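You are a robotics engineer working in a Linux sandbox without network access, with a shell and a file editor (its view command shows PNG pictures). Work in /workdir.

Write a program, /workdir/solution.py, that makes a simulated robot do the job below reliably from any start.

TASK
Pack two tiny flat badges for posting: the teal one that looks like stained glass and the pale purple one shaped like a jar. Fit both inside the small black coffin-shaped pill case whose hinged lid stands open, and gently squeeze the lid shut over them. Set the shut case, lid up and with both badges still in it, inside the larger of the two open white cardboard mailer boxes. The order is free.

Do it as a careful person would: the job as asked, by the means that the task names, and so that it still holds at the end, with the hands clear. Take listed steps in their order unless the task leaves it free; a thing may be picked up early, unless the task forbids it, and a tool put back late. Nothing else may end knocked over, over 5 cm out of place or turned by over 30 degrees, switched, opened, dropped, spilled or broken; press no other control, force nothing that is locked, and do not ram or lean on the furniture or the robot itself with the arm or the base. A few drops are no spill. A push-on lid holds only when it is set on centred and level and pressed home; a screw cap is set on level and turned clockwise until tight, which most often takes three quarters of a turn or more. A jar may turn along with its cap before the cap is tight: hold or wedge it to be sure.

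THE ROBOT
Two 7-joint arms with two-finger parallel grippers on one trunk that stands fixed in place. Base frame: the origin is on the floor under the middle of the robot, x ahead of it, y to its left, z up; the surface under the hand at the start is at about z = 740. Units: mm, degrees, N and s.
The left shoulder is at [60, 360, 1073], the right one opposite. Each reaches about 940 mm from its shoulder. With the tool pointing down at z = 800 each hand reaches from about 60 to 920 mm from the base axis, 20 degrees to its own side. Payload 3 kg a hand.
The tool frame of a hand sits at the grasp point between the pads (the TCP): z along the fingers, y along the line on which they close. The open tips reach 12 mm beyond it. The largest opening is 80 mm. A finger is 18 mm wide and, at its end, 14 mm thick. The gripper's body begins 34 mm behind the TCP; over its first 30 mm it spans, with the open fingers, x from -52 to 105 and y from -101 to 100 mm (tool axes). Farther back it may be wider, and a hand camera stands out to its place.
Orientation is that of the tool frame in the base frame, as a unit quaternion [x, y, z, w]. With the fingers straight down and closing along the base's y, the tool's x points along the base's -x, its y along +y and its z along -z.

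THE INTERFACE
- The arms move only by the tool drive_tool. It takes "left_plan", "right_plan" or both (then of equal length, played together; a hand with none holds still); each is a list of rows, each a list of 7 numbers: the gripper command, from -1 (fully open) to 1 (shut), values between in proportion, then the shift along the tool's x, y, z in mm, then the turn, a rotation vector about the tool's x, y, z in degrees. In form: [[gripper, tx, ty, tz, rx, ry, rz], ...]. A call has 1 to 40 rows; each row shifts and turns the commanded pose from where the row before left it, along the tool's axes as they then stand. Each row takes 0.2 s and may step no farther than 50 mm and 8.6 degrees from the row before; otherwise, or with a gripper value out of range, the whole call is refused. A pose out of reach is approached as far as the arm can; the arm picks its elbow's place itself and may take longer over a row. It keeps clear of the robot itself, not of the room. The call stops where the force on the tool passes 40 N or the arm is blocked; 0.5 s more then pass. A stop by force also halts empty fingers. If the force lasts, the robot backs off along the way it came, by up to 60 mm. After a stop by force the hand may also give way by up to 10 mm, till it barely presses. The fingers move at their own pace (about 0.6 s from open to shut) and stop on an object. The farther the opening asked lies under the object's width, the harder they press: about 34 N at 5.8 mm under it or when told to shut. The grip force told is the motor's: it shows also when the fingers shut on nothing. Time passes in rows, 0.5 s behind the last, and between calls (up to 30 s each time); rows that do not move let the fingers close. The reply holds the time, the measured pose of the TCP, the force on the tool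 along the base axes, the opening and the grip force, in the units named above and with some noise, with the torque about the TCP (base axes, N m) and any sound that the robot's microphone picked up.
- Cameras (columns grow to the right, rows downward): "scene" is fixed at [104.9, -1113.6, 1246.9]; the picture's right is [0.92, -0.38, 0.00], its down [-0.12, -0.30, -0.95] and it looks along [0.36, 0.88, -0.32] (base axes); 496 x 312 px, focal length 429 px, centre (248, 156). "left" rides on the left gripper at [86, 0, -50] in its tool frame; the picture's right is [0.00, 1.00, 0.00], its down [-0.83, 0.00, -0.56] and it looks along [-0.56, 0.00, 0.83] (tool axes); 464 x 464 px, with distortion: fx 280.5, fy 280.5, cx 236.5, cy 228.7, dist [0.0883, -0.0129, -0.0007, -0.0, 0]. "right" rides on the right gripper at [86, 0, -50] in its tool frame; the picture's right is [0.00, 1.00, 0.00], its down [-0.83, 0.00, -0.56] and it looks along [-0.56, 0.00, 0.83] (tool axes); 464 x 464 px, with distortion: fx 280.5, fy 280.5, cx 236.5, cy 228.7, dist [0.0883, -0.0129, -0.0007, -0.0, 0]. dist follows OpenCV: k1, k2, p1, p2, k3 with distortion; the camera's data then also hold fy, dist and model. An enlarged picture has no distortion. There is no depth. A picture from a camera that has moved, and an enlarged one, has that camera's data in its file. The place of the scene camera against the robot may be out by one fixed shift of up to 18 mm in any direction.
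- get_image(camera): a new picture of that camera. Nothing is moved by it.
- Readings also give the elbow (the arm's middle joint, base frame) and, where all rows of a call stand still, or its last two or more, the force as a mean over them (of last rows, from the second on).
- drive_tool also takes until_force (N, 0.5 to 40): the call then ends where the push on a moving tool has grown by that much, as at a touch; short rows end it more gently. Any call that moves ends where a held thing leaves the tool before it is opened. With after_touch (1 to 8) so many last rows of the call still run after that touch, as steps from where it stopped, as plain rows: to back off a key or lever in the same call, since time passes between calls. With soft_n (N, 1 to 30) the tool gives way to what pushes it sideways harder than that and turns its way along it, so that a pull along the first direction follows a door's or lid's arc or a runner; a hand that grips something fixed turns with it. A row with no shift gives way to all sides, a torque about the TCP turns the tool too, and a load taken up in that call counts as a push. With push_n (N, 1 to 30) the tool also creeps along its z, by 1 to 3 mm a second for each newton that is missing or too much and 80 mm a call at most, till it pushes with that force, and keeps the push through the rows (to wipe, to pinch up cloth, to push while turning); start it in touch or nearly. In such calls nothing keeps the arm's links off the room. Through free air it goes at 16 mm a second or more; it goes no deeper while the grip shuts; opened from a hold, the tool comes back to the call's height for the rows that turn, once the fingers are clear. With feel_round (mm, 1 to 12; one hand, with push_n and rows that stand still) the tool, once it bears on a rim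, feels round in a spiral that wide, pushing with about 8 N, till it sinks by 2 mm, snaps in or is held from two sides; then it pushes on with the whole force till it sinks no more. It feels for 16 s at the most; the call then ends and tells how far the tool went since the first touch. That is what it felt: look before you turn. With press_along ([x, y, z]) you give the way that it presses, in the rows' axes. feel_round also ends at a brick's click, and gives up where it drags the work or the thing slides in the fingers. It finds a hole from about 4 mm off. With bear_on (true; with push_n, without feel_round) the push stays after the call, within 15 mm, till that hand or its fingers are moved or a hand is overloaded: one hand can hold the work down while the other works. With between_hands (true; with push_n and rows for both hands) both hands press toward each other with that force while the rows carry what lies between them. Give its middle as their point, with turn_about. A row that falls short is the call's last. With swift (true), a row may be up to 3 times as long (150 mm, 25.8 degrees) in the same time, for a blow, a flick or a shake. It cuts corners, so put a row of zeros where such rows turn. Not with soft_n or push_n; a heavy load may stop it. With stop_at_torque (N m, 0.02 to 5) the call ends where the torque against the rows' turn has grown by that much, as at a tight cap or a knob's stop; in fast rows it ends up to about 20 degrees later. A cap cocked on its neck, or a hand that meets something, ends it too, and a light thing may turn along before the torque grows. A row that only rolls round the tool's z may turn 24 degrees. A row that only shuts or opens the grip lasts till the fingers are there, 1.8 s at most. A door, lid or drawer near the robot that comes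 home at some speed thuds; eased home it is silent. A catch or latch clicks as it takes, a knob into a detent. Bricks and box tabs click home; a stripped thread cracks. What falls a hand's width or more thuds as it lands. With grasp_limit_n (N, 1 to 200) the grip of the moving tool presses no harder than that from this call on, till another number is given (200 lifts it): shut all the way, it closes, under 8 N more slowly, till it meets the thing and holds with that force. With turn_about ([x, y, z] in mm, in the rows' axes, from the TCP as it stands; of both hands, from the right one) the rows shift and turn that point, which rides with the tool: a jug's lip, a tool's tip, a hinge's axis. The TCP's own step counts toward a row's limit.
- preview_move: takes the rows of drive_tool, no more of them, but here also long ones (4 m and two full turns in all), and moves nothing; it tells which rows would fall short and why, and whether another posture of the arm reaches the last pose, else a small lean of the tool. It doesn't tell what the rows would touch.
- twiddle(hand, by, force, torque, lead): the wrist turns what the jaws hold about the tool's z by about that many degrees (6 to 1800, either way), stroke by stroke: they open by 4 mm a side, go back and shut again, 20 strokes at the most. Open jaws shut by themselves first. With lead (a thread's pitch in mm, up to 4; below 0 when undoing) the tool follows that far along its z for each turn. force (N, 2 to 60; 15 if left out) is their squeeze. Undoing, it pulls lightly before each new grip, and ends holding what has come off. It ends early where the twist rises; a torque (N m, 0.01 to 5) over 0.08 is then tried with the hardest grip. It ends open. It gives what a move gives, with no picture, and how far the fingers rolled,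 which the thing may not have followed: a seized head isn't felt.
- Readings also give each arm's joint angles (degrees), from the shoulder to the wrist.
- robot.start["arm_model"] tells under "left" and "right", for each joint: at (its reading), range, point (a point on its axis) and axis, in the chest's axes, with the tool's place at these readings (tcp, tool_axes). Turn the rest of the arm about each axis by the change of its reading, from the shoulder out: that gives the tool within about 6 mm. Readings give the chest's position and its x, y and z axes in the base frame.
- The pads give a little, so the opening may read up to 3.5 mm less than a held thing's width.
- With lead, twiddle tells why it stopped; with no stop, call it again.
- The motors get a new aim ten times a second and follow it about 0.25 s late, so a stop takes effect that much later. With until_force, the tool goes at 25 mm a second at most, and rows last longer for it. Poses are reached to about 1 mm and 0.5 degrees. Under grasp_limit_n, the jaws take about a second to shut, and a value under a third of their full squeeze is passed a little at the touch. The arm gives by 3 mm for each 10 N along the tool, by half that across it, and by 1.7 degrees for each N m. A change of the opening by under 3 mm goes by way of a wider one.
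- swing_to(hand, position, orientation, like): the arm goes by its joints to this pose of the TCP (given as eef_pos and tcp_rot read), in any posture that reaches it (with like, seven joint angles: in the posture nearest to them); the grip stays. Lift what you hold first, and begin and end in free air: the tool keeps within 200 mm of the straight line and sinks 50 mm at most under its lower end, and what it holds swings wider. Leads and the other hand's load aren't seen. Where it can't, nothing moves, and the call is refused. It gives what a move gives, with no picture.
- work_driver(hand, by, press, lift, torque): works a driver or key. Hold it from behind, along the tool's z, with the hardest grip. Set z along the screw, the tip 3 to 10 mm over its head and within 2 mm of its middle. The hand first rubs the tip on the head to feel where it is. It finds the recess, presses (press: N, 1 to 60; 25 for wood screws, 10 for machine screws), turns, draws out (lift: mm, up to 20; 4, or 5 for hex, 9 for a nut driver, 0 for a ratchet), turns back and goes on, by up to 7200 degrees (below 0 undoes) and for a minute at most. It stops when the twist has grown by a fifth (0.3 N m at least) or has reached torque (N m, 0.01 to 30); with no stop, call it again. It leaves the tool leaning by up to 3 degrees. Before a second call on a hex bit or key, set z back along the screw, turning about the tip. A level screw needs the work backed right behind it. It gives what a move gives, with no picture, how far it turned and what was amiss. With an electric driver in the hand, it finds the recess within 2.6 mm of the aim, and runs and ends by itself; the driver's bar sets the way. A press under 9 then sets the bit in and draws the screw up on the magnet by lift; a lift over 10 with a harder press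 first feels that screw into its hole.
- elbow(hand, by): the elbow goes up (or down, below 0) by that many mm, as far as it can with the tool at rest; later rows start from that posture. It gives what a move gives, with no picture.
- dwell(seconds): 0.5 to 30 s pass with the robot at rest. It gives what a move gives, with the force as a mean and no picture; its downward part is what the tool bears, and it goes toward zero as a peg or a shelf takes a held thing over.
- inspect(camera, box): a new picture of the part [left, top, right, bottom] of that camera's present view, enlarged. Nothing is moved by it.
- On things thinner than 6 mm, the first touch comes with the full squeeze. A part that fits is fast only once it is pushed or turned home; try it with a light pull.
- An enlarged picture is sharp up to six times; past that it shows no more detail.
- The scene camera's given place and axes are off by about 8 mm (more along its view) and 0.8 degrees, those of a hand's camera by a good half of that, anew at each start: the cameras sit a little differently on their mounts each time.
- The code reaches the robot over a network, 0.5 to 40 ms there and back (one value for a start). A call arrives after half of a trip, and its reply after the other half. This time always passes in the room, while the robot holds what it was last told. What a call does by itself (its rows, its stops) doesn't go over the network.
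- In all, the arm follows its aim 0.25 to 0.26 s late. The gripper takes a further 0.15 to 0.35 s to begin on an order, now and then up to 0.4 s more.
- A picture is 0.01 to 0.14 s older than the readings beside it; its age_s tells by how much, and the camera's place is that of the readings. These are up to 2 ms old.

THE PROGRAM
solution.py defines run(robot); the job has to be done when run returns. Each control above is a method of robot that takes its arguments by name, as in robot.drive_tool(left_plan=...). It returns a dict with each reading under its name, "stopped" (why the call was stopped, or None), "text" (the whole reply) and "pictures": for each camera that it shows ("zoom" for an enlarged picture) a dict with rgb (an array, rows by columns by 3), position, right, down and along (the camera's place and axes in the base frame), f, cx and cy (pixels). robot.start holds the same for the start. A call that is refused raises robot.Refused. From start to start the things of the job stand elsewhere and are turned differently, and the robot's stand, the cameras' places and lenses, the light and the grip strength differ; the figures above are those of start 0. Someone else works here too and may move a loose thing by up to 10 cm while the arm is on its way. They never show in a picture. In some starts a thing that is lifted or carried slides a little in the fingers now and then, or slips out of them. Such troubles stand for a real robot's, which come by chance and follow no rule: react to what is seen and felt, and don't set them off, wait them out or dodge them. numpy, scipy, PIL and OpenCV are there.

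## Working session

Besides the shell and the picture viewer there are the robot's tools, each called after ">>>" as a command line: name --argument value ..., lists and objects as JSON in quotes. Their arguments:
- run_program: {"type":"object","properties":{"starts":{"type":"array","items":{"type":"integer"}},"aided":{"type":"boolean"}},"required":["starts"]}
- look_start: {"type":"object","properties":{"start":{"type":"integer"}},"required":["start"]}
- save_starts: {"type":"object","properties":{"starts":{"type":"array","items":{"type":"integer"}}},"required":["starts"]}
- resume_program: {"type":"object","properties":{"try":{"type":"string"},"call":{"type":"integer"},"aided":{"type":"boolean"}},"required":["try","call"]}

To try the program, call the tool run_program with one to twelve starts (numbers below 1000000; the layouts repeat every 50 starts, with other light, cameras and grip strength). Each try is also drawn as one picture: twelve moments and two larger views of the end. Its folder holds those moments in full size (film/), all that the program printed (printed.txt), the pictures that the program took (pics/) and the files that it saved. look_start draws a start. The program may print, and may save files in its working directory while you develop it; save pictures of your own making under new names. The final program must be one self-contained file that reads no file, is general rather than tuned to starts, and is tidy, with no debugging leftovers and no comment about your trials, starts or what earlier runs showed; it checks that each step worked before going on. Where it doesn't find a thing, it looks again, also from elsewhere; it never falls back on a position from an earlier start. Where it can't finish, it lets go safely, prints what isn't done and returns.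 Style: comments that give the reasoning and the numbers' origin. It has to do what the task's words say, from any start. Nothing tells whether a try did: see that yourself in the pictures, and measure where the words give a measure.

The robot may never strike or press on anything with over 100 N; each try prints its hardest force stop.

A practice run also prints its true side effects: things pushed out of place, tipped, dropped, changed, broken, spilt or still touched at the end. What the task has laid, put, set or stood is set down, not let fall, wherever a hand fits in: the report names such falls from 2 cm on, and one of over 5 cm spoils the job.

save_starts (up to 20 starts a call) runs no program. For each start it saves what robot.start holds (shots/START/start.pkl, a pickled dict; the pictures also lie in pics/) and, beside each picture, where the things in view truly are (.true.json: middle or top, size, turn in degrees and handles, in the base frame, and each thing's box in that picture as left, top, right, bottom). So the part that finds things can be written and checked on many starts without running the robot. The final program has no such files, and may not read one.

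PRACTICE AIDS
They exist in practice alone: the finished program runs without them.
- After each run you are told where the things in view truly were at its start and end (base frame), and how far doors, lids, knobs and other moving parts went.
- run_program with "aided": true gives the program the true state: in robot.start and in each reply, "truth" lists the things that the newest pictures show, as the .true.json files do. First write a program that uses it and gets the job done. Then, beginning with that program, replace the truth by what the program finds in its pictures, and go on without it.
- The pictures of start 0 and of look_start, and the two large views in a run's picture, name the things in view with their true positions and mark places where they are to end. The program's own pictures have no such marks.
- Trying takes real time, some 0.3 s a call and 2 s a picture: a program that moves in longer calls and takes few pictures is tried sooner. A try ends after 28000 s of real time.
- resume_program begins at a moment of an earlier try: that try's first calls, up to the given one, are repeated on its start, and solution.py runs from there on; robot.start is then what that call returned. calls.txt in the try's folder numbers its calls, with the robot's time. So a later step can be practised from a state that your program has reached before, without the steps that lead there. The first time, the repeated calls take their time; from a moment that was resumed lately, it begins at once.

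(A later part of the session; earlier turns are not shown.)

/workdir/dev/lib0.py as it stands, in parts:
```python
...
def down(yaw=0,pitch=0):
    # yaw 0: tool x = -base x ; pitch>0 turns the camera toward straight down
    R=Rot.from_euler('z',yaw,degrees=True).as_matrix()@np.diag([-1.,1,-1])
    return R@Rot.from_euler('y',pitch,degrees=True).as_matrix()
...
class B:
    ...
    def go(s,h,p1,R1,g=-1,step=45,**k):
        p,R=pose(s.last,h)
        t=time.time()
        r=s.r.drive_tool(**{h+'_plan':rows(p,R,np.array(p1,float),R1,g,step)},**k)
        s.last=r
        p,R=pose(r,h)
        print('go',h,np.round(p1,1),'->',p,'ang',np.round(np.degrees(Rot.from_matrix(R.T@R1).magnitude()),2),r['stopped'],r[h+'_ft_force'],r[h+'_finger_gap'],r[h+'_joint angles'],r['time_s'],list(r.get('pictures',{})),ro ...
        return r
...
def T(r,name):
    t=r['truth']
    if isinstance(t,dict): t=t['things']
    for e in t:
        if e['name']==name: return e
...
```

View /workdir/pics/m.png

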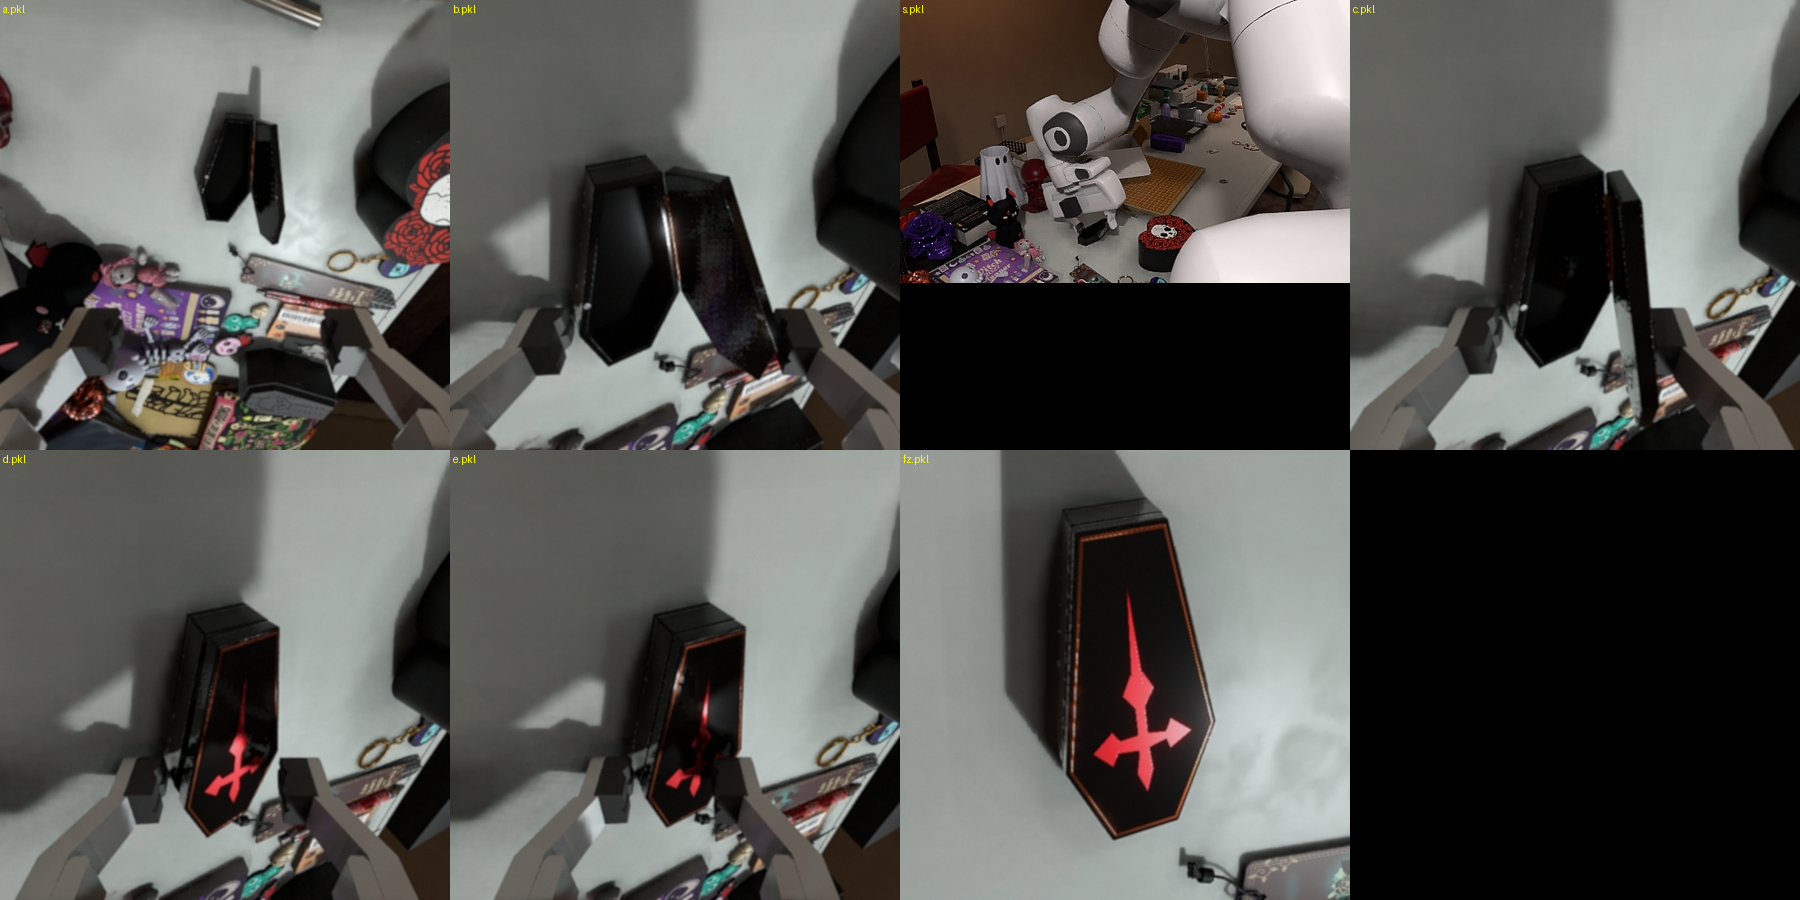

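```bash
cd /workdir; cat dev/lib0.py > solution.py; cat >> solution.py <<'E'
def run(robot):
    b=B(robot); out={'start':robot.start,'left':[],'right':[],'box':[]}
    def cam_at(h,c,yaw,pitch,key=None):
        R=down(yaw,pitch)
        b.go(h,np.array(c)-R@np.array([86,0,-50.]),R); b.last=robot.dwell(seconds=0.5)
        out[key or h].append(robot.get_image(camera=h))
    b.go('right',[420,-480,1080],down(0))
    for x,y,yaw,pitch in ((400,230,-30,34),(420,110,0,25),(400,-10,-35,22),(500,30,25,15),(520,130,0,25),(520,230,-50,15),(610,200,-20,20),(610,90,0,22),(570,0,30,10)):
        cam_at('left',[x,y,1090],yaw,pitch)
    b.go('left',[420,480,1080],down(0))
    for x,y,yaw,pitch in ((400,-430,30,34),(420,-300,0,25),(400,-170,35,22),(400,-40,50,15),(520,-100,0,25),(520,-230,-35,15),(540,-370,10,20),(640,-280,20,22),(640,-140,0,15)):
        cam_at('right',[x,y,1090],yaw,pitch)
    t=[T(r,'large white mailer box') for r in out['right']]; t=[e for e in t if e][0]; c=t.get('top') or t['centre']
    for yaw,pitch in ((48,10),(48-90,10),(48+90,0)):
        R=down(yaw,pitch); a=R@np.array([-.5629,0,.8265])
        cam_at('right',np.array([c[0],c[1],829])-a*215,yaw,pitch,'box')
        out['box'].append(robot.inspect(camera='right',box=[86,79,386,379]))
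    pickle.dump(out,open('survey.pkl','wb'))
E
```

```text
(no output)
```

>>> run_program --starts '[0,2,4,9,12,13,16,17,21,29,34,39]' --aided true

```text
start 0: the program ran to its end; ended at 65 s after 68 calls; force stops 0; side effects: none; picture: runs/008_start0/film.png
truly, at the start (base frame, mm): stained glass badge middle [462.0, -345.0, 741.0], turned -150.0 degrees; hinged pill case middle [564.0, 122.0, 748.0], turned 1.0 degrees; pill case lid middle [533.0, 121.0, 772.0], turned to 115.0 degrees (shut 0.0, open 115.0); large white mailer box top [700.0, -161.0, 762.0], turned -132.0 degrees; right dust flap of the large white mailer box middle [637.0, -227.0, 844.0], turned to 125.0 degrees (shut 0.0, open 200.0); plush bat middle [677.0, 236.0, 793.0]; sealed tube of pins middle [586.0, 267.0, 756.0], turned -65.0 degrees; skeleton leg middle [542.0, 336.0, 753.0], turned to 9.3 degrees (shut -45.0, open 45.0); jointed skeleton toy middle [601.0, 375.0, 774.0], turned -90.0 degrees; skeleton arm middle [600.0, 325.0, 753.0], turned to 0.8 degrees (shut -45.0, open 45.0); skeleton leg middle [538.0, 361.0, 754.0], turned to -15.0 degrees (shut -45.0, open 45.0); string doll middle [608.0, 235.0, 752.0], turned -90.0 degrees; pen button middle [479.0, 247.0, 746.0], slid to -0.0 (shut 0.0, open 5.0); zombie charm middle [487.0, 314.0, 741.0], turned -90.0 degrees; skull charm middle [471.0, 285.0, 743.0], turned -90.0 degrees; rag doll charm middle [492.0, 353.0, 747.0], turned -90.0 degrees
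truly, at the end (base frame, mm): stained glass badge middle [462.0, -345.0, 741.0], turned -150.0 degrees; hinged pill case middle [564.0, 122.0, 748.0], turned 1.0 degrees; skull jar badge middle [370.0, -83.0, 741.0], turned -60.0 degrees; pill case lid middle [533.0, 121.0, 772.0], turned to 115.0 degrees (shut 0.0, open 115.0); large white mailer box top [700.0, -161.0, 762.0], turned -132.0 degrees; left dust flap of the large white mailer box middle [754.0, -99.0, 848.0], turned to 96.0 degrees (shut 0.0, open 200.0); right dust flap of the large white mailer box middle [637.0, -227.0, 844.0], turned to 125.0 degrees (shut 0.0, open 200.0); large white mailer box middle [700.0, -161.0, 794.0], turned -132.0 degrees; lid of the large white mailer box middle [622.0, -90.0, 817.0], turned to 192.4 degrees (shut 0.0, open 205.0); tuck of the brown mailer box middle [795.0, -334.0, 884.0], turned to 78.0 degrees (shut 0.0, open 90.0); gridded measuring board middle [664.0, -135.0, 752.0], turned -85.0 degrees; lid of the brown mailer box middle [795.0, -344.0, 834.0], turned to 104.0 degrees (shut 0.0, open 205.0); tuck of the small white mailer box middle [896.0, -97.0, 836.0], turned to 80.0 degrees (shut 0.0, open 90.0); tuck of the large white mailer box middle [578.0, -50.0, 806.0], turned to 86.0 degrees (shut 0.0, open 90.0); lid of the small white mailer box middle [896.0, -97.0, 799.0], turned to 93.0 degrees (shut 0.0, open 205.0); right dust flap of the brown mailer box middle [728.0, -396.0, 810.0], turned to 96.0 degrees (shut 0.0, open 200.0)
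truly, parts that move: pill case lid turns from 0 (shut) to 115 (open) degrees: 115 at the start, 115 to 115 on the way, 115 at the end; right dust flap of the large white mailer box turns from 0 (shut) to 200 (open) degrees: 125 at the start, 125 to 125 on the way, 125 at the end; skeleton leg turns from -45 (shut) to 45 (open) degrees: 9.3 at the start, 9.3 to 9.3 on the way, 9.3 at the end; skeleton arm turns from -45 (shut) to 45 (open) degrees: 0.8 at the start, 0.8 to 0.8 on the way, 0.8 at the end; skeleton leg turns from -45 (shut) to 45 (open) degrees: -15 at the start, -15 to -15 on the way, -15 at the end; pen button slides from 0 (shut) to 5 (open) mm: -0 at the start, -0 to -0 on the way, -0 at the end; key ring turns from -80 (shut) to 80 (open) degrees: -0.1 at the start, -0.1 to 0 on the way, -0.1 at the end; tuck of the large white mailer box turns from 0 (shut) to 90 (open) degrees: 86 at the start, 86 to 86 on the way, 86 at the end
6.3 1019.4] -> [ 566.   175.8 1017.9] ang 0.15 None [0.6, 0.1, 1.3] 80.0 [9.9, 9.2, 12.9, 113.0, -9.3, 71.8, -23.3] 17.3 [] 2.0
go left [ 669.9  178.2 1013.6] -> [ 669.9  177.9 1013.2] ang 0.29 None [0.0, 1.0, 0.0] 80.0 [10.7, 31.9, 8.3, 79.4, -4.8, 88.9, -0.7] 19.7 [] 1.3
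go left [ 671.    90.  1011.4] -> [ 669.8   88.3 1013. ] ang 0.34 None [0.5, -0.6, 0.3] 80.0 [16.1, 39.8, 8.5, 66.7, 2.9, 94.1, 23.0] 22.1 [] 1.3
go left [ 635.8   38.  1025.8] -> [ 637.5   40.  1026. ] ang 0.64 None [0.0, -0.2, 0.7] 80.0 [22.1, 24.9, 5.6, 90.0, 6.6, 70.4, 55.3] 24.7 [] 1.6
go left [ 420  480 1080] -> [ 419.3  481.7 1083. ] ang 0.26 None [-0.2, -0.5, -0.1] 80.0 [0.0, -31.9, -17.1, 146.8, -9.8, 64.3, -10.5] 28.4 [] 2.8
go right [ 437.5 -408.3 1000.5] -> [ 439.1 -408.6 1000.6] ang 0.21 None [-0.7, 0.7, 0.5] 80.2 [5.0, -5.2, -4.3, 134.1, -16.3, 81.9, -22.5] 30.3 [] 2.5
go right [ 476.8 -300.  1008.3] -> [ 477.  -299.2 1008.9] ang 0.36 None [0.7, 0.7, 0.2] 80.2 [7.8, -2.5, -0.7, 128.4, 2.8, 78.9, 5.9] 32.7 [] 1.5
go right [ 450.  -135.  1011.4] -> [ 451.2 -137.5 1011.5] ang 0.28 None [0.2, 0.4, -0.3] 80.2 [19.3, 0.2, 11.1, 124.7, -1.8, 77.0, -3.6] 36.1 [] 2.0
go right [ 445.1   13.7 1019.4] -> [ 444.6   16.1 1018.9] ang 0.34 None [0.0, -0.5, -0.1] 80.2 [27.2, 10.5, 18.5, 111.2, -4.4, 74.1, -2.3] 39.3 [] 1.9
go right [ 576.8 -100.  1008.3] -> [ 576.8 -100.9 1008.8] ang 0.26 None [-0.4, 0.7, 0.3] 80.2 [17.0, 22.6, 7.4, 94.8, 7.3, 85.6, 22.1] 42.3 [] 1.9
go right [ 577.4 -270.2 1019.4] -> [ 575.4 -269.9 1019.2] ang 0.52 None [0.2, 0.3, -0.5] 80.2 [8.5, 5.1, -2.0, 118.3, 11.1, 68.2, 36.7] 44.9 [] 1.6
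go right [ 602.7 -358.9 1013.6] -> [ 603.  -358.3 1014.2] ang 0.13 None [0.5, -0.2, 0.0] 80.2 [3.7, 14.1, -2.7, 106.1, -2.4, 79.7, -8.4] 47.7 [] 1.7
go right [ 697.3 -259.1 1011.4] -> [ 699.  -258.6 1013. ] ang 0.23 None [0.3, -0.3, 1.0] 80.2 [9.3, 35.7, 1.3, 72.8, -4.4, 93.3, -9.1] 50.1 [] 1.5
go right [ 710.1 -140.  1019.4] -> [ 710.8 -141.8 1019.4] ang 0.37 None [-0.4, 0.0, -0.8] 80.2 [15.8, 38.2, 2.1, 68.3, 3.1, 87.8, 17.6] 52.4 [] 1.3
go right [ 691.8 -170.2  960.8] -> [ 691.5 -169.   960.1] ang 0.56 None [0.3, 1.1, 0.1] 80.2 [12.5, 30.7, 6.9, 90.3, -9.3, 68.0, -25.7] 55.4 [] 1.8
go right [ 690.8 -152.8  960.8] -> [ 690.9 -153.4  961.4] ang 0.15 None [-1.2, 0.7, -0.3] 80.2 [18.2, 29.2, -2.5, 93.0, 11.0, 63.6, 52.7] 59.6 [] 2.8
go right [ 726.  -184.4  956.7] -> [ 710.1 -170.5  958.4] ang 82.05 None [0.3, -0.3, -0.3] 80.2 [70.2, 80.1, -93.5, 91.5, 86.3, 95.7, 118.7] 64.3 [] 3.3

start 2: the program ran to its end; ended at 63 s after 68 calls; force stops 0; side effects: none; picture: runs/008_start2/film.png
truly, at the start (base frame, mm): stained glass badge middle [413.0, -262.0, 741.0], turned 93.0 degrees; hinged pill case middle [636.0, 86.0, 748.0], turned 180.0 degrees; skull jar badge middle [439.0, -206.0, 741.0], turned -8.0 degrees; pill case lid middle [667.0, 87.0, 772.0], turned to 115.0 degrees (shut 0.0, open 115.0); large white mailer box top [750.0, -211.0, 762.0], turned -132.0 degrees; right dust flap of the large white mailer box middle [687.0, -277.0, 844.0], turned to 125.0 degrees (shut 0.0, open 200.0); heart box lid middle [420.0, 31.0, 786.0], turned -90.0 degrees; bookmark middle [485.0, 173.0, 745.0], turned -90.0 degrees; pen button middle [529.0, 197.0, 746.0], slid to -0.0 (shut 0.0, open 5.0); spider pen middle [456.0, 202.0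, 747.0], turned -95.0 degrees; key ring middle [448.0, 140.0, 742.0], turned to -0.1 degrees (shut -80.0, open 80.0); lid of the large white mailer box middle [672.0, -140.0, 817.0], turned to 192.4 degrees (shut 0.0, open 205.0); skull charm middle [521.0, 234.0, 743.0], turned -90.0 degrees; feather page marker middle [451.0, 187.0, 743.0], turned -90.0 degrees; feather page marker middle [452.0, 184.0, 742.0], turned -90.0 degrees; feather page marker middle [454.0, 179.0, 741.0], turned -90.0 degrees
truly, at the end (base frame, mm): stained glass badge middle [413.0, -262.0, 741.0], turned 93.0 degrees; hinged pill case middle [636.0, 86.0, 748.0], turned 180.0 degrees; skull jar badge middle [439.0, -206.0, 741.0], turned -8.0 degrees; pill case lid middle [667.0, 87.0, 772.0], turned to 115.0 degrees (shut 0.0, open 115.0); large white mailer box top [750.0, -211.0, 762.0], turned -132.0 degrees; left dust flap of the large white mailer box middle [804.0, -149.0, 848.0], turned to 96.0 degrees (shut 0.0, open 200.0); right dust flap of the large white mailer box middle [687.0, -277.0, 844.0], turned to 125.0 degrees (shut 0.0, open 200.0); large white mailer box middle [750.0, -211.0, 794.0], turned -132.0 degrees; lid of the large white mailer box middle [672.0, -140.0, 817.0], turned to 192.4 degrees (shut 0.0, open 205.0); tuck of the brown mailer box middle [845.0, -384.0, 884.0], turned to 78.0 degrees (shut 0.0, open 90.0); gridded measuring board middle [714.0, -185.0, 752.0], turned -85.0 degrees; lid of the brown mailer box middle [845.0, -394.0, 834.0], turned to 104.0 degrees (shut 0.0, open 205.0); tuck of the large white mailer box middle [628.0, -100.0, 806.0], turned to 86.0 degrees (shut 0.0, open 90.0); tuck of the small white mailer box middle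 [946.0, -147.0, 836.0], turned to 80.0 degrees (shut 0.0, open 90.0); lid of the small white mailer box middle [946.0, -147.0, 799.0], turned to 93.0 degrees (shut 0.0, open 205.0); right dust flap of the brown mailer box middle [778.0, -446.0, 810.0], turned to 96.0 degrees (shut 0.0, open 200.0)
truly, parts that move: pill case lid turns from 0 (shut) to 115 (open) degrees: 115 at the start, 115 to 115 on the way, 115 at the end; right dust flap of the large white mailer box turns from 0 (shut) to 200 (open) degrees: 125 at the start, 125 to 125 on the way, 125 at the end; pen button slides from 0 (shut) to 5 (open) mm: -0 at the start, -0 to -0 on the way, -0 at the end; key ring turns from -80 (shut) to 80 (open) degrees: -0.1 at the start, -0.1 to 0 on the way, -0.1 at the end; lid of the large white mailer box turns from 0 (shut) to 205 (open) degrees: 192.4 at the start, 192.4 to 192.4 on the way, 192.4 at the end; tuck of the large white mailer box turns from 0 (shut) to 90 (open) degrees: 86 at the start, 86 to 86 on the way, 86 at the end; skeleton leg turns from -45 (shut) to 45 (open) degrees: 9.3 at the start, 9.3 to 9.3 on the way, 9.3 at the end; skeleton leg turns from -45 (shut) to 45 (open) degrees: 9.3 at the start, 9.3 to 9.3 on the way, 9.3 at the end
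019.4] -> [ 565.   177.1 1019.3] ang 0.4 None [-0.5, 0.7, 0.2] 79.9 [14.8, 8.8, 7.7, 113.2, -8.2, 71.6, -23.8] 16.7 [] 2.2
go left [ 669.9  178.2 1013.6] -> [ 668.8  178.5 1015.2] ang 0.25 None [0.2, 0.1, 1.0] 79.9 [14.3, 31.6, 3.5, 79.3, -2.8, 89.2, -1.6] 19.1 [] 1.5
go left [ 671.    90.  1011.4] -> [ 672.3   90.  1010.5] ang 0.52 None [-0.3, 0.5, 0.2] 79.9 [18.6, 40.0, 4.0, 66.5, 5.9, 93.8, 21.9] 21.2 [] 1.3
go left [ 635.8   38.  1025.8] -> [ 635.8   38.9 1026.8] ang 0.39 None [-1.0, -0.1, 0.0] 79.9 [26.1, 25.0, 1.0, 89.6, 8.3, 71.3, 54.2] 23.7 [] 1.6
go left [ 420  480 1080] -> [ 421.   480.7 1078.3] ang 0.28 None [-0.3, -0.3, -0.9] 79.9 [5.8, -32.4, -22.2, 147.0, -12.9, 63.9, -7.4] 27.6 [] 3.0
go right [ 437.5 -408.3 1000.5] -> [ 437.9 -408.2 1000.6] ang 0.12 None [-0.2, 0.2, 0.2] 79.8 [3.3, -5.3, -2.5, 134.3, -16.3, 81.9, -22.4] 29.3 [] 2.4
go right [ 476.8 -300.  1008.3] -> [ 476.9 -300.2 1007.9] ang 0.31 None [0.4, -0.4, -0.6] 79.8 [6.0, -2.3, 0.8, 128.4, 3.1, 79.0, 5.7] 31.7 [] 1.3
go right [ 450.  -135.  1011.4] -> [ 449.9 -134.1 1009.7] ang 0.54 None [-0.3, 0.0, -0.7] 79.8 [18.0, 0.6, 13.0, 124.6, -2.2, 76.9, -3.2] 34.2 [] 1.6
go right [ 445.1   13.7 1019.4] -> [ 445.4   13.8 1021.5] ang 0.28 None [0.3, -0.8, -0.6] 79.8 [25.5, 10.0, 20.1, 111.5, -4.6, 73.9, -2.6] 36.6 [] 1.6
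go right [ 576.8 -100.  1008.3] -> [ 576.9 -100.2 1009.3] ang 0.49 None [0.1, 0.1, -0.2] 79.8 [15.9, 22.9, 8.8, 94.5, 6.6, 85.9, 23.2] 39.5 [] 2.1
go right [ 577.4 -270.2 1019.4] -> [ 577.2 -269.9 1018.1] ang 0.59 None [-0.2, 1.0, -0.4] 79.8 [7.0, 5.4, -0.5, 118.2, 11.2, 67.9, 36.5] 42.1 [] 2.0
go right [ 602.7 -358.9 1013.6] -> [ 602.9 -359.9 1013.6] ang 0.29 None [-0.7, 0.1, -1.7] 79.8 [2.4, 14.1, -1.4, 106.1, -3.0, 79.7, -8.1] 44.8 [] 1.9
go right [ 697.3 -259.1 1011.4] -> [ 696.8 -259.2 1012.2] ang 0.33 None [0.6, -1.2, 0.3] 79.8 [8.3, 35.0, 2.6, 74.2, -4.8, 92.3, -8.4] 47.2 [] 2.0
go right [ 710.1 -140.  1019.4] -> [ 709.3 -139.8 1019.5] ang 0.26 None [-0.7, 1.0, -0.3] 79.8 [15.0, 38.2, 3.5, 68.2, 2.6, 88.0, 17.5] 49.5 [] 1.4
go right [ 741.8 -220.2  960.8] -> [ 741.8 -219.1  961.9] ang 0.36 None [0.4, -0.8, 0.2] 79.8 [8.2, 37.6, 6.7, 78.6, -10.2, 72.6, -30.7] 52.5 [] 2.1
go right [ 740.8 -202.8  960.8] -> [ 741.3 -203.   960.3] ang 0.22 None [-0.2, 0.4, 0.6] 79.8 [13.4, 36.6, -3.1, 80.9, 10.5, 69.1, 48.7] 56.5 [] 3.0
go right [ 776.  -234.4  956.7] -> [ 759.7 -220.8  958.6] ang 81.46 None [0.2, -0.4, -0.2] 79.8 [58.3, 82.2, -94.1, 80.8, 89.3, 97.6, 118.3] 61.6 [] 5.3

start 4: the program ran to its end; ended at 68 s after 68 calls; force stops 0; side effects: none; picture: runs/008_start4/film.png
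truly, at the start (base frame, mm): stained glass badge middle [317.0, -95.0, 741.0], turned 165.0 degrees; hinged pill case middle [511.0, 116.0, 748.0], turned 8.0 degrees; pill case lid middle [481.0, 111.0, 772.0], turned to 115.0 degrees (shut 0.0, open 115.0); large white mailer box top [700.0, -161.0, 762.0], turned -132.0 degrees; right dust flap of the large white mailer box middle [637.0, -227.0, 844.0], turned to 125.0 degrees (shut 0.0, open 200.0); lid of the large white mailer box middle [622.0, -90.0, 817.0], turned to 192.4 degrees (shut 0.0, open 205.0); tuck of the large white mailer box middle [578.0, -50.0, 806.0], turned to 86.0 degrees (shut 0.0, open 90.0); left dust flap of the large white mailer box middle [754.0, -99.0, 848.0], turned to 96.0 degrees (shut 0.0, open 200.0); large white mailer box middle [700.0, -161.0, 794.0], turned -132.0 degrees; plush bat middle [677.0, 236.0, 793.0]; sealed tube of pins middle [586.0, 267.0, 756.0], turned -65.0 degrees; gridded measuring board middle [664.0, -135.0, 752.0], turned -85.0 degrees; string doll middle [608.0, 235.0, 752.0], turned -90.0 degrees; pen button middle [479.0, 247.0, 746.0], slid to -0.0 (shut 0.0, open 5.0); skeleton leg middle [542.0, 336.0, 753.0], turned to 9.3 degrees (shut -45.0, open 45.0); skeleton arm middle [600.0, 325.0, 753.0], turned to 0.8 degrees (shut -45.0, open 45.0)
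truly, at the end (base frame, mm): stained glass badge middle [317.0, -95.0, 741.0], turned 165.0 degrees; hinged pill case middle [511.0, 116.0, 748.0], turned 8.0 degrees; skull jar badge middle [402.0, -67.0, 741.0], turned -77.0 degrees; pill case lid middle [481.0, 111.0, 772.0], turned to 115.0 degrees (shut 0.0, open 115.0); large white mailer box top [700.0, -161.0, 762.0], turned -132.0 degrees; left dust flap of the large white mailer box middle [754.0, -99.0, 848.0], turned to 96.0 degrees (shut 0.0, open 200.0); right dust flap of the large white mailer box middle [637.0, -227.0, 844.0], turned to 125.0 degrees (shut 0.0, open 200.0); large white mailer box middle [700.0, -161.0, 794.0], turned -132.0 degrees; tuck of the brown mailer box middle [795.0, -334.0, 884.0], turned to 78.0 degrees (shut 0.0, open 90.0); lid of the large white mailer box middle [622.0, -90.0, 817.0], turned to 192.4 degrees (shut 0.0, open 205.0); lid of the brown mailer box middle [795.0, -344.0, 834.0], turned to 104.0 degrees (shut 0.0, open 205.0); gridded measuring board middle [664.0, -135.0, 752.0], turned -85.0 degrees; tuck of the small white mailer box middle [896.0, -97.0, 836.0], turned to 80.0 degrees (shut 0.0, open 90.0); lid of the small white mailer box middle [896.0, -97.0, 799.0], turned to 93.0 degrees (shut 0.0, open 205.0); tuck of the large white mailer box middle [578.0, -50.0, 806.0], turned to 86.0 degrees (shut 0.0, open 90.0); right dust flap of the brown mailer box middle [728.0, -396.0, 810.0], turned to 96.0 degrees (shut 0.0, open 200.0)
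truly, parts that move: pill case lid turns from 0 (shut) to 115 (open) degrees: 115 at the start, 115 to 115 on the way, 115 at the end; right dust flap of the large white mailer box turns from 0 (shut) to 200 (open) degrees: 125 at the start, 125 to 125 on the way, 125 at the end; lid of the large white mailer box turns from 0 (shut) to 205 (open) degrees: 192.4 at the start, 192.4 to 192.4 on the way, 192.4 at the end; tuck of the large white mailer box turns from 0 (shut) to 90 (open) degrees: 86 at the start, 86 to 86 on the way, 86 at the end; left dust flap of the large white mailer box turns from 0 (shut) to 200 (open) degrees: 96 at the start, 96 to 96 on the way, 96 at the end; pen button slides from 0 (shut) to 5 (open) mm: -0 at the start, -0 to -0 on the way, -0 at the end; skeleton leg turns from -45 (shut) to 45 (open) degrees: 9.3 at the start, 9.3 to 9.3 on the way, 9.3 at the end; skeleton arm turns from -45 (shut) to 45 (open) degrees: 0.8 at the start, 0.8 to 0.8 on the way, 0.8 at the end
 1019.4] -> [ 565.5  174.  1020. ] ang 0.7 None [-0.6, 0.0, 0.0] 80.1 [10.8, 9.1, 12.4, 112.8, -9.6, 72.0, -23.2] 17.6 [] 1.9
go left [ 669.9  178.2 1013.6] -> [ 669.7  180.5 1013.3] ang 0.15 None [0.3, 0.2, 0.1] 80.1 [11.0, 31.6, 7.6, 79.7, -4.7, 88.9, -0.8] 20.1 [] 1.5
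go left [ 671.    90.  1011.4] -> [ 670.8   88.2 1011.4] ang 0.22 None [0.9, -0.2, 1.8] 80.1 [16.4, 40.2, 7.9, 66.2, 3.4, 94.2, 23.1] 22.2 [] 1.2
go left [ 635.8   38.  1025.8] -> [ 636.    37.7 1026.7] ang 0.31 None [0.1, -0.1, 0.0] 80.1 [22.9, 25.0, 5.0, 89.8, 6.4, 70.7, 55.2] 24.9 [] 1.9
go left [ 420  480 1080] -> [ 415.6  478.9 1078.8] ang 0.34 None [-0.2, -0.7, 0.6] 80.1 [0.5, -32.5, -17.4, 147.8, -10.1, 64.0, -9.6] 29.6 [] 4.0
go right [ 437.5 -408.3 1000.5] -> [ 439.7 -409.5 1003.2] ang 0.21 None [-0.6, 0.0, 0.0] 79.8 [8.0, -5.1, -7.3, 133.7, -16.6, 82.6, -22.3] 31.4 [] 3.2
go right [ 476.8 -300.  1008.3] -> [ 476.7 -297.6 1006.8] ang 0.29 None [0.0, 0.1, 0.7] 79.8 [10.8, -2.2, -3.6, 128.4, 2.8, 78.8, 6.0] 33.7 [] 2.1
go right [ 450.  -135.  1011.4] -> [ 449.3 -138.3 1012.5] ang 0.38 None [0.1, -0.3, -0.3] 79.8 [22.1, -0.2, 8.3, 125.1, -1.7, 77.1, -4.3] 36.5 [] 2.0
go right [ 445.1   13.7 1019.4] -> [ 445.3   12.4 1019.1] ang 0.39 None [0.2, -0.1, -0.3] 79.8 [29.5, 9.9, 15.7, 111.7, -3.8, 73.9, -2.8] 39.6 [] 2.0
go right [ 576.8 -100.  1008.3] -> [ 576.   -97.1 1008.1] ang 0.21 None [0.6, 0.7, 0.6] 79.8 [19.4, 22.6, 5.0, 94.7, 8.1, 85.5, 22.0] 43.3 [] 2.5
go right [ 577.4 -270.2 1019.4] -> [ 581.2 -270.1 1021.3] ang 0.23 None [-1.2, -0.3, 0.1] 79.8 [10.8, 6.0, -4.4, 116.9, 11.0, 68.9, 36.6] 45.9 [] 1.5
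go right [ 602.7 -358.9 1013.6] -> [ 599.9 -359.5 1013.6] ang 0.13 None [-0.2, 0.7, 0.1] 79.8 [5.8, 13.6, -5.1, 106.9, -2.0, 79.4, -8.8] 48.6 [] 1.8
go right [ 697.3 -259.1 1011.4] -> [ 698.5 -258.2 1009.7] ang 0.2 None [0.3, -0.2, 0.4] 79.8 [12.4, 35.8, -3.1, 73.2, -1.9, 92.8, -10.3] 51.2 [] 1.6
go right [ 710.1 -140.  1019.4] -> [ 711.3 -140.3 1017.9] ang 0.4 None [1.1, -1.1, -0.8] 79.8 [18.7, 38.8, -2.0, 67.3, 5.4, 88.5, 16.2] 53.4 [] 1.2
go right [ 691.8 -170.2  960.8] -> [ 691.8 -170.8  962.9] ang 0.39 None [0.1, -0.6, 0.0] 79.8 [15.8, 30.2, 2.6, 90.5, -6.9, 67.9, -26.6] 56.3 [] 2.1
go right [ 690.8 -152.8  960.8] -> [ 688.9 -152.8  960.8] ang 0.46 None [0.1, -0.6, 0.6] 79.8 [21.4, 29.0, -6.3, 93.6, 13.3, 63.5, 51.3] 60.3 [] 2.9
go right [ 726.  -184.4  956.7] -> [ 727.3 -184.7  957.5] ang 0.42 None [-1.2, -0.9, 0.1] 79.8 [0.2, 32.4, 17.7, 91.1, -11.5, 58.4, -116.7] 66.6 [] 4.7

start 9: the program ran to its end; ended at 65 s after 68 calls; force stops 0; side effects: none; picture: runs/008_start9/film.png
truly, at the start (base frame, mm): hinged pill case middle [570.0, 124.0, 748.0], turned -90.0 degrees; skull jar badge middle [516.0, 102.0, 741.0], turned 90.0 degrees; pill case lid middle [570.0, 155.0, 772.0], turned to 115.0 degrees (shut 0.0, open 115.0); large white mailer box top [750.0, -111.0, 762.0], turned -132.0 degrees; right dust flap of the large white mailer box middle [687.0, -177.0, 844.0], turned to 125.0 degrees (shut 0.0, open 200.0); tuck of the brown mailer box middle [845.0, -284.0, 884.0], turned to 78.0 degrees (shut 0.0, open 90.0); small coffin box lid middle [685.0, -339.0, 772.0], turned -90.0 degrees; lid of the large white mailer box middle [672.0, -40.0, 817.0], turned to 192.4 degrees (shut 0.0, open 205.0); right dust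 flap of the brown mailer box middle [778.0, -346.0, 810.0], turned to 96.0 degrees (shut 0.0, open 200.0); large white mailer box middle [750.0, -111.0, 794.0], turned -132.0 degrees; lid of the brown mailer box middle [845.0, -294.0, 834.0], turned to 104.0 degrees (shut 0.0, open 205.0); small coffin box middle [685.0, -339.0, 755.0], turned -90.0 degrees; left dust flap of the large white mailer box middle [804.0, -49.0, 848.0], turned to 96.0 degrees (shut 0.0, open 200.0); tuck of the large white mailer box middle [628.0, 0.0, 806.0], turned to 86.0 degrees (shut 0.0, open 90.0); gridded measuring board middle [714.0, -85.0, 752.0], turned -85.0 degrees; postage stamp badge middle [550.0, -400.0, 741.0], turned -90.0 degrees
truly, at the end (base frame, mm): stained glass badge middle [403.0, -189.0, 741.0], turned 176.0 degrees; hinged pill case middle [570.0, 124.0, 748.0], turned -90.0 degrees; skull jar badge middle [516.0, 102.0, 741.0], turned 90.0 degrees; pill case lid middle [570.0, 155.0, 772.0], turned to 115.0 degrees (shut 0.0, open 115.0); large white mailer box top [750.0, -111.0, 762.0], turned -132.0 degrees; left dust flap of the large white mailer box middle [804.0, -49.0, 848.0], turned to 96.0 degrees (shut 0.0, open 200.0); right dust flap of the large white mailer box middle [687.0, -177.0, 844.0], turned to 125.0 degrees (shut 0.0, open 200.0); large white mailer box middle [750.0, -111.0, 794.0], turned -132.0 degrees; tuck of the brown mailer box middle [845.0, -284.0, 884.0], turned to 78.0 degrees (shut 0.0, open 90.0); lid of the large white mailer box middle [672.0, -40.0, 817.0], turned to 192.4 degrees (shut 0.0, open 205.0); gridded measuring board middle [714.0, -85.0, 752.0], turned -85.0 degrees; lid of the brown mailer box middle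 [845.0, -294.0, 834.0], turned to 104.0 degrees (shut 0.0, open 205.0); tuck of the small white mailer box middle [946.0, -47.0, 836.0], turned to 80.0 degrees (shut 0.0, open 90.0); lid of the small white mailer box middle [946.0, -47.0, 799.0], turned to 93.0 degrees (shut 0.0, open 205.0); tuck of the large white mailer box middle [628.0, 0.0, 806.0], turned to 86.0 degrees (shut 0.0, open 90.0); right dust flap of the small white mailer box middle [974.0, -129.0, 787.0], turned to 110.0 degrees (shut 0.0, open 200.0)
truly, parts that move: pill case lid turns from 0 (shut) to 115 (open) degrees: 115 at the start, 115 to 115 on the way, 115 at the end; right dust flap of the large white mailer box turns from 0 (shut) to 200 (open) degrees: 125 at the start, 125 to 125 on the way, 125 at the end; tuck of the brown mailer box turns from 0 (shut) to 90 (open) degrees: 78 at the start, 78 to 78 on the way, 78 at the end; lid of the large white mailer box turns from 0 (shut) to 205 (open) degrees: 192.4 at the start, 192.4 to 192.4 on the way, 192.4 at the end; right dust flap of the brown mailer box turns from 0 (shut) to 200 (open) degrees: 96 at the start, 96 to 96 on the way, 96 at the end; lid of the brown mailer box turns from 0 (shut) to 205 (open) degrees: 104 at the start, 104 to 104 on the way, 104 at the end; left dust flap of the large white mailer box turns from 0 (shut) to 200 (open) degrees: 96 at the start, 96 to 96 on the way, 96 at the end; tuck of the large white mailer box turns from 0 (shut) to 90 (open) degrees: 86 at the start, 86 to 86 on the way, 86 at the end
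1019.4] -> [ 564.5  175.3 1018.6] ang 0.25 None [-1.0, 0.0, -0.7] 79.7 [9.3, 9.0, 13.7, 113.2, -9.5, 71.7, -22.7] 17.2 [] 2.3
go left [ 669.9  178.2 1013.6] -> [ 669.   178.9 1012.7] ang 0.43 None [0.5, -1.4, 0.7] 79.7 [10.0, 31.9, 9.0, 79.6, -5.0, 88.9, -0.8] 19.6 [] 1.3
go left [ 671.    90.  1011.4] -> [ 671.7   89.7 1012.9] ang 0.47 None [-0.2, 0.3, 0.5] 79.7 [15.6, 40.0, 9.0, 66.5, 2.7, 93.8, 23.5] 21.8 [] 1.3
go left [ 635.8   38.  1025.8] -> [ 636.7   38.9 1025.2] ang 0.59 None [0.5, -1.2, 0.4] 79.7 [21.8, 25.5, 6.2, 89.3, 6.0, 71.3, 55.5] 24.4 [] 1.6
go left [ 420  480 1080] -> [ 420.9  484.9 1078.6] ang 0.26 None [-0.1, 0.4, -0.3] 79.7 [-0.8, -31.2, -16.8, 147.0, -9.5, 63.2, -11.0] 28.3 [] 2.9
go right [ 437.5 -408.3 1000.5] -> [ 440.6 -411.   999.5] ang 0.19 None [-0.2, 0.0, -0.4] 79.9 [2.4, -4.8, -2.0, 134.0, -16.4, 81.6, -22.8] 30.0 [] 2.8
go right [ 476.8 -300.  1008.3] -> [ 476.8 -297.7 1009.2] ang 0.42 None [0.2, 0.5, -0.4] 79.9 [5.5, -2.4, 1.6, 128.3, 3.0, 79.0, 6.2] 32.4 [] 1.4
go right [ 450.  -135.  1011.4] -> [ 447.8 -135.4 1009.2] ang 0.35 None [0.0, -0.4, 1.0] 79.9 [17.2, 0.1, 13.5, 125.3, -1.7, 76.6, -3.8] 35.1 [] 1.8
go right [ 445.1   13.7 1019.4] -> [ 445.4   12.4 1018.9] ang 0.33 None [-0.4, 0.1, -0.8] 79.9 [25.0, 10.3, 20.6, 111.5, -5.0, 74.2, -2.3] 37.5 [] 1.6
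go right [ 576.8 -100.  1008.3] -> [ 580.1 -102.1 1010.9] ang 0.24 None [-0.7, 0.4, -0.5] 79.9 [15.2, 23.2, 9.3, 93.8, 6.4, 86.2, 22.8] 40.5 [] 2.1
go right [ 577.4 -270.2 1019.4] -> [ 576.2 -268.1 1019. ] ang 0.21 None [0.0, 0.3, -0.5] 79.9 [6.7, 5.3, 0.2, 118.2, 10.9, 68.1, 36.7] 43.0 [] 1.7
go right [ 602.7 -358.9 1013.6] -> [ 600.1 -356.6 1011.8] ang 0.36 None [0.0, 0.1, 0.0] 79.9 [2.1, 13.9, -0.8, 106.6, -2.9, 79.7, -7.6] 45.8 [] 2.2
go right [ 697.3 -259.1 1011.4] -> [ 699.2 -262.3 1013.3] ang 0.37 None [-0.6, -0.6, 0.6] 79.9 [7.8, 35.4, 3.0, 73.3, -5.1, 92.8, -8.9] 48.1 [] 1.9
go right [ 710.1 -140.  1019.4] -> [ 710.9 -139.2 1016.2] ang 0.52 None [-0.6, 0.6, -0.7] 79.9 [15.0, 38.7, 3.8, 67.9, 1.9, 87.8, 18.2] 50.4 [] 1.6
go right [ 741.8 -120.2  960.8] -> [ 740.9 -119.2  959.4] ang 0.45 None [0.3, 0.6, -0.6] 79.9 [15.1, 45.0, 8.6, 66.4, -10.7, 78.5, -23.5] 53.3 [] 2.2
go right [ 740.8 -102.8  960.8] -> [ 740.9 -104.1  962. ] ang 0.35 None [-0.1, -0.5, 0.7] 79.9 [19.1, 41.6, -0.9, 72.5, 9.8, 70.9, 56.8] 57.3 [] 2.9
go right [ 776.  -134.4  956.7] -> [ 775.9 -132.1  956.2] ang 0.24 None [-1.0, 1.5, -0.3] 79.9 [1.9, 46.6, 24.0, 69.2, -18.8, 68.0, -111.8] 63.5 [] 5.4

start 12: the program ran to its end; ended at 66 s after 68 calls; force stops 0; side effects: none; picture: runs/008_start12/film.png
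truly, at the start (base frame, mm): stained glass badge middle [529.0, -361.0, 741.0], turned 5.0 degrees; hinged pill case middle [724.0, 143.0, 748.0], turned -139.0 degrees; skull jar badge middle [593.0, 71.0, 741.0], turned -41.0 degrees; pill case lid middle [747.0, 165.0, 772.0], turned to 115.0 degrees (shut 0.0, open 115.0); large white mailer box top [800.0, -161.0, 762.0], turned -132.0 degrees; right dust flap of the large white mailer box middle [737.0, -227.0, 844.0], turned to 125.0 degrees (shut 0.0, open 200.0); lid of the large white mailer box middle [722.0, -90.0, 817.0], turned to 192.4 degrees (shut 0.0, open 205.0); heart box lid middle [470.0, 81.0, 786.0], turned -90.0 degrees; spider pen middle [506.0, 252.0, 747.0], turned -95.0 degrees; feather page marker middle [501.0, 237.0, 743.0], turned -90.0 degrees; tuck of the large white mailer box middle [678.0, -50.0, 806.0], turned to 86.0 degrees (shut 0.0, open 90.0); feather page marker middle [502.0, 234.0, 742.0], turned -90.0 degrees; feather page marker middle [504.0, 229.0, 741.0], turned -90.0 degrees; key ring middle [498.0, 190.0, 742.0], turned to -0.1 degrees (shut -80.0, open 80.0); bookmark middle [535.0, 223.0, 745.0], turned -90.0 degrees; web heart keychain middle [442.0, 177.0, 742.0], turned -90.0 degrees
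truly, at the end (base frame, mm): stained glass badge middle [529.0, -361.0, 741.0], turned 5.0 degrees; hinged pill case middle [724.0, 143.0, 748.0], turned -139.0 degrees; skull jar badge middle [593.0, 71.0, 741.0], turned -41.0 degrees; pill case lid middle [747.0, 165.0, 772.0], turned to 115.0 degrees (shut 0.0, open 115.0); large white mailer box top [800.0, -161.0, 762.0], turned -132.0 degrees; left dust flap of the large white mailer box middle [854.0, -99.0, 848.0], turned to 96.0 degrees (shut 0.0, open 200.0); right dust flap of the large white mailer box middle [737.0, -227.0, 844.0], turned to 125.0 degrees (shut 0.0, open 200.0); large white mailer box middle [800.0, -161.0, 794.0], turned -132.0 degrees; tuck of the brown mailer box middle [895.0, -334.0, 884.0], turned to 78.0 degrees (shut 0.0, open 90.0); lid of the large white mailer box middle [722.0, -90.0, 817.0], turned to 192.4 degrees (shut 0.0, open 205.0); lid of the brown mailer box middle [895.0, -344.0, 834.0], turned to 104.0 degrees (shut 0.0, open 205.0); gridded measuring board middle [764.0, -135.0, 752.0], turned -85.0 degrees; tuck of the small white mailer box middle [996.0, -97.0, 836.0], turned to 80.0 degrees (shut 0.0, open 90.0); lid of the small white mailer box middle [996.0, -97.0, 799.0], turned to 93.0 degrees (shut 0.0, open 205.0); tuck of the large white mailer box middle [678.0, -50.0, 806.0], turned to 86.0 degrees (shut 0.0, open 90.0); right dust flap of the brown mailer box middle [828.0, -396.0, 810.0], turned to 96.0 degrees (shut 0.0, open 200.0)
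truly, parts that move: pill case lid turns from 0 (shut) to 115 (open) degrees: 115 at the start, 115 to 115 on the way, 115 at the end; right dust flap of the large white mailer box turns from 0 (shut) to 200 (open) degrees: 125 at the start, 125 to 125 on the way, 125 at the end; lid of the large white mailer box turns from 0 (shut) to 205 (open) degrees: 192.4 at the start, 192.4 to 192.4 on the way, 192.4 at the end; tuck of the large white mailer box turns from 0 (shut) to 90 (open) degrees: 86 at the start, 86 to 86 on the way, 86 at the end; key ring turns from -80 (shut) to 80 (open) degrees: -0.1 at the start, -0.1 to 0 on the way, 0 at the end; pen button slides from 0 (shut) to 5 (open) mm: -0 at the start, -0 to -0 on the way, -0 at the end; skeleton arm turns from -45 (shut) to 45 (open) degrees: 0.8 at the start, 0.8 to 0.8 on the way, 0.8 at the end; skeleton leg turns from -45 (shut) to 45 (open) degrees: 9.3 at the start, -15 to 9.3 on the way, -15 at the end
.3 1019.4] -> [ 564.4  177.  1019. ] ang 0.18 None [0.0, 1.0, -0.3] 80.0 [10.8, 8.8, 11.9, 113.4, -9.1, 71.8, -23.3] 17.7 [] 2.3
go left [ 669.9  178.2 1013.6] -> [ 669.3  177.5 1013.3] ang 0.34 None [0.8, 0.4, 0.1] 80.0 [11.4, 31.6, 7.4, 79.8, -4.4, 88.6, -0.7] 20.2 [] 1.5
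go left [ 671.    90.  1011.4] -> [ 670.7   89.8 1011.3] ang 0.28 None [-0.1, 0.5, 0.4] 80.0 [16.4, 40.0, 7.6, 66.5, 3.7, 94.1, 22.8] 22.5 [] 1.1
go left [ 635.8   38.  1025.8] -> [ 636.1   38.4 1026.9] ang 0.29 None [-0.8, -0.4, 0.6] 80.0 [23.1, 25.2, 4.7, 89.4, 6.6, 71.2, 55.0] 25.2 [] 1.9
go left [ 420  480 1080] -> [ 420.7  479.6 1079. ] ang 0.26 None [0.4, -0.2, -0.1] 80.0 [2.1, -31.8, -18.7, 147.0, -10.8, 63.9, -8.9] 29.8 [] 4.0
go right [ 437.5 -408.3 1000.5] -> [ 438.  -407.4 1000.6] ang 0.21 None [-0.1, 0.5, 0.5] 79.9 [2.4, -5.2, -1.5, 134.1, -16.1, 82.1, -22.3] 31.6 [] 2.7
go right [ 476.8 -300.  1008.3] -> [ 477.6 -300.4 1008.3] ang 0.31 None [0.4, 0.0, -0.3] 79.9 [5.1, -2.2, 1.7, 128.2, 2.9, 79.0, 5.8] 34.0 [] 1.6
go right [ 450.  -135.  1011.4] -> [ 450.2 -135.4 1012.9] ang 0.25 None [-0.1, -0.7, 0.7] 79.9 [17.0, 0.1, 13.7, 124.7, -1.8, 76.9, -3.7] 36.6 [] 2.0
go right [ 445.1   13.7 1019.4] -> [ 444.7   14.9 1017.1] ang 0.58 None [-0.1, 0.5, 0.3] 79.9 [25.0, 10.9, 20.9, 111.1, -5.0, 74.4, -2.0] 39.0 [] 1.4
go right [ 576.8 -100.  1008.3] -> [ 576.7 -100.1 1009.8] ang 0.45 None [0.3, 1.5, 0.3] 79.9 [15.2, 22.6, 9.5, 94.9, 6.5, 85.4, 23.3] 42.0 [] 1.9
go right [ 577.4 -270.2 1019.4] -> [ 577.6 -269.5 1018.1] ang 0.45 None [-0.9, 1.0, 0.0] 79.9 [6.3, 5.6, 0.2, 118.0, 11.2, 68.1, 36.4] 44.6 [] 1.6
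go right [ 602.7 -358.9 1013.6] -> [ 602.3 -359.3 1014.7] ang 0.61 None [-0.4, -0.5, -0.1] 79.9 [1.8, 14.1, -0.6, 105.9, -3.3, 80.2, -7.9] 47.5 [] 1.7
go right [ 697.3 -259.1 1011.4] -> [ 696.9 -258.2 1013.6] ang 0.49 None [0.1, -0.6, -0.4] 79.9 [7.7, 35.2, 3.4, 73.7, -4.9, 92.8, -8.4] 49.9 [] 1.4
go right [ 710.1 -140.  1019.4] -> [ 710.5 -140.9 1018.5] ang 0.35 None [0.2, -0.8, -0.1] 79.9 [14.7, 38.3, 4.0, 68.3, 1.8, 87.8, 17.8] 52.1 [] 1.2
go right [ 791.8 -170.2  960.8] -> [ 791.9 -170.8  960.3] ang 0.25 None [-0.3, 0.3, -0.2] 79.9 [12.6, 55.6, 6.9, 47.7, -11.0, 85.8, -29.5] 54.9 [] 1.8
go right [ 790.8 -152.8  960.8] -> [ 791.8 -152.9  960.2] ang 0.54 None [-1.0, 0.2, -0.7] 79.9 [13.3, 52.4, 0.6, 53.8, 8.4, 79.6, 53.8] 59.0 [] 3.2
go right [ 826.  -184.4  956.7] -> [ 824.7 -184.7  957.5] ang 0.37 None [0.4, 1.4, 0.6] 79.9 [3.0, 55.5, 19.7, 51.8, -17.1, 74.8, -119.0] 65.3 [] 4.9

start 13: the program ran to its end; ended at 65 s after 68 calls; force stops 0; side effects: none; picture: runs/008_start13/film.png
truly, at the start (base frame, mm): stained glass badge middle [553.0, -365.0, 741.0], turned 38.0 degrees; hinged pill case middle [746.0, 106.0, 748.0], turned -13.0 degrees; skull jar badge middle [485.0, -127.0, 741.0], turned -107.0 degrees; pill case lid middle [715.0, 112.0, 772.0], turned to 115.0 degrees (shut 0.0, open 115.0); large white mailer box top [800.0, -161.0, 762.0], turned -132.0 degrees; right dust flap of the large white mailer box middle [737.0, -227.0, 844.0], turned to 125.0 degrees (shut 0.0, open 200.0); lid of the large white mailer box middle [722.0, -90.0, 817.0], turned to 192.4 degrees (shut 0.0, open 205.0); heart box lid middle [470.0, 81.0, 786.0], turned -90.0 degrees; tuck of the large white mailer box middle [678.0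, -50.0, 806.0], turned to 86.0 degrees (shut 0.0, open 90.0); bookmark middle [535.0, 223.0, 745.0], turned -90.0 degrees; spider pen middle [506.0, 252.0, 747.0], turned -95.0 degrees; key ring middle [498.0, 190.0, 742.0], turned to -0.1 degrees (shut -80.0, open 80.0); pen button middle [579.0, 247.0, 746.0], slid to -0.0 (shut 0.0, open 5.0); feather page marker middle [501.0, 237.0, 743.0], turned -90.0 degrees; feather page marker middle [502.0, 234.0, 742.0], turned -90.0 degrees; feather page marker middle [504.0, 229.0, 741.0], turned -90.0 degrees
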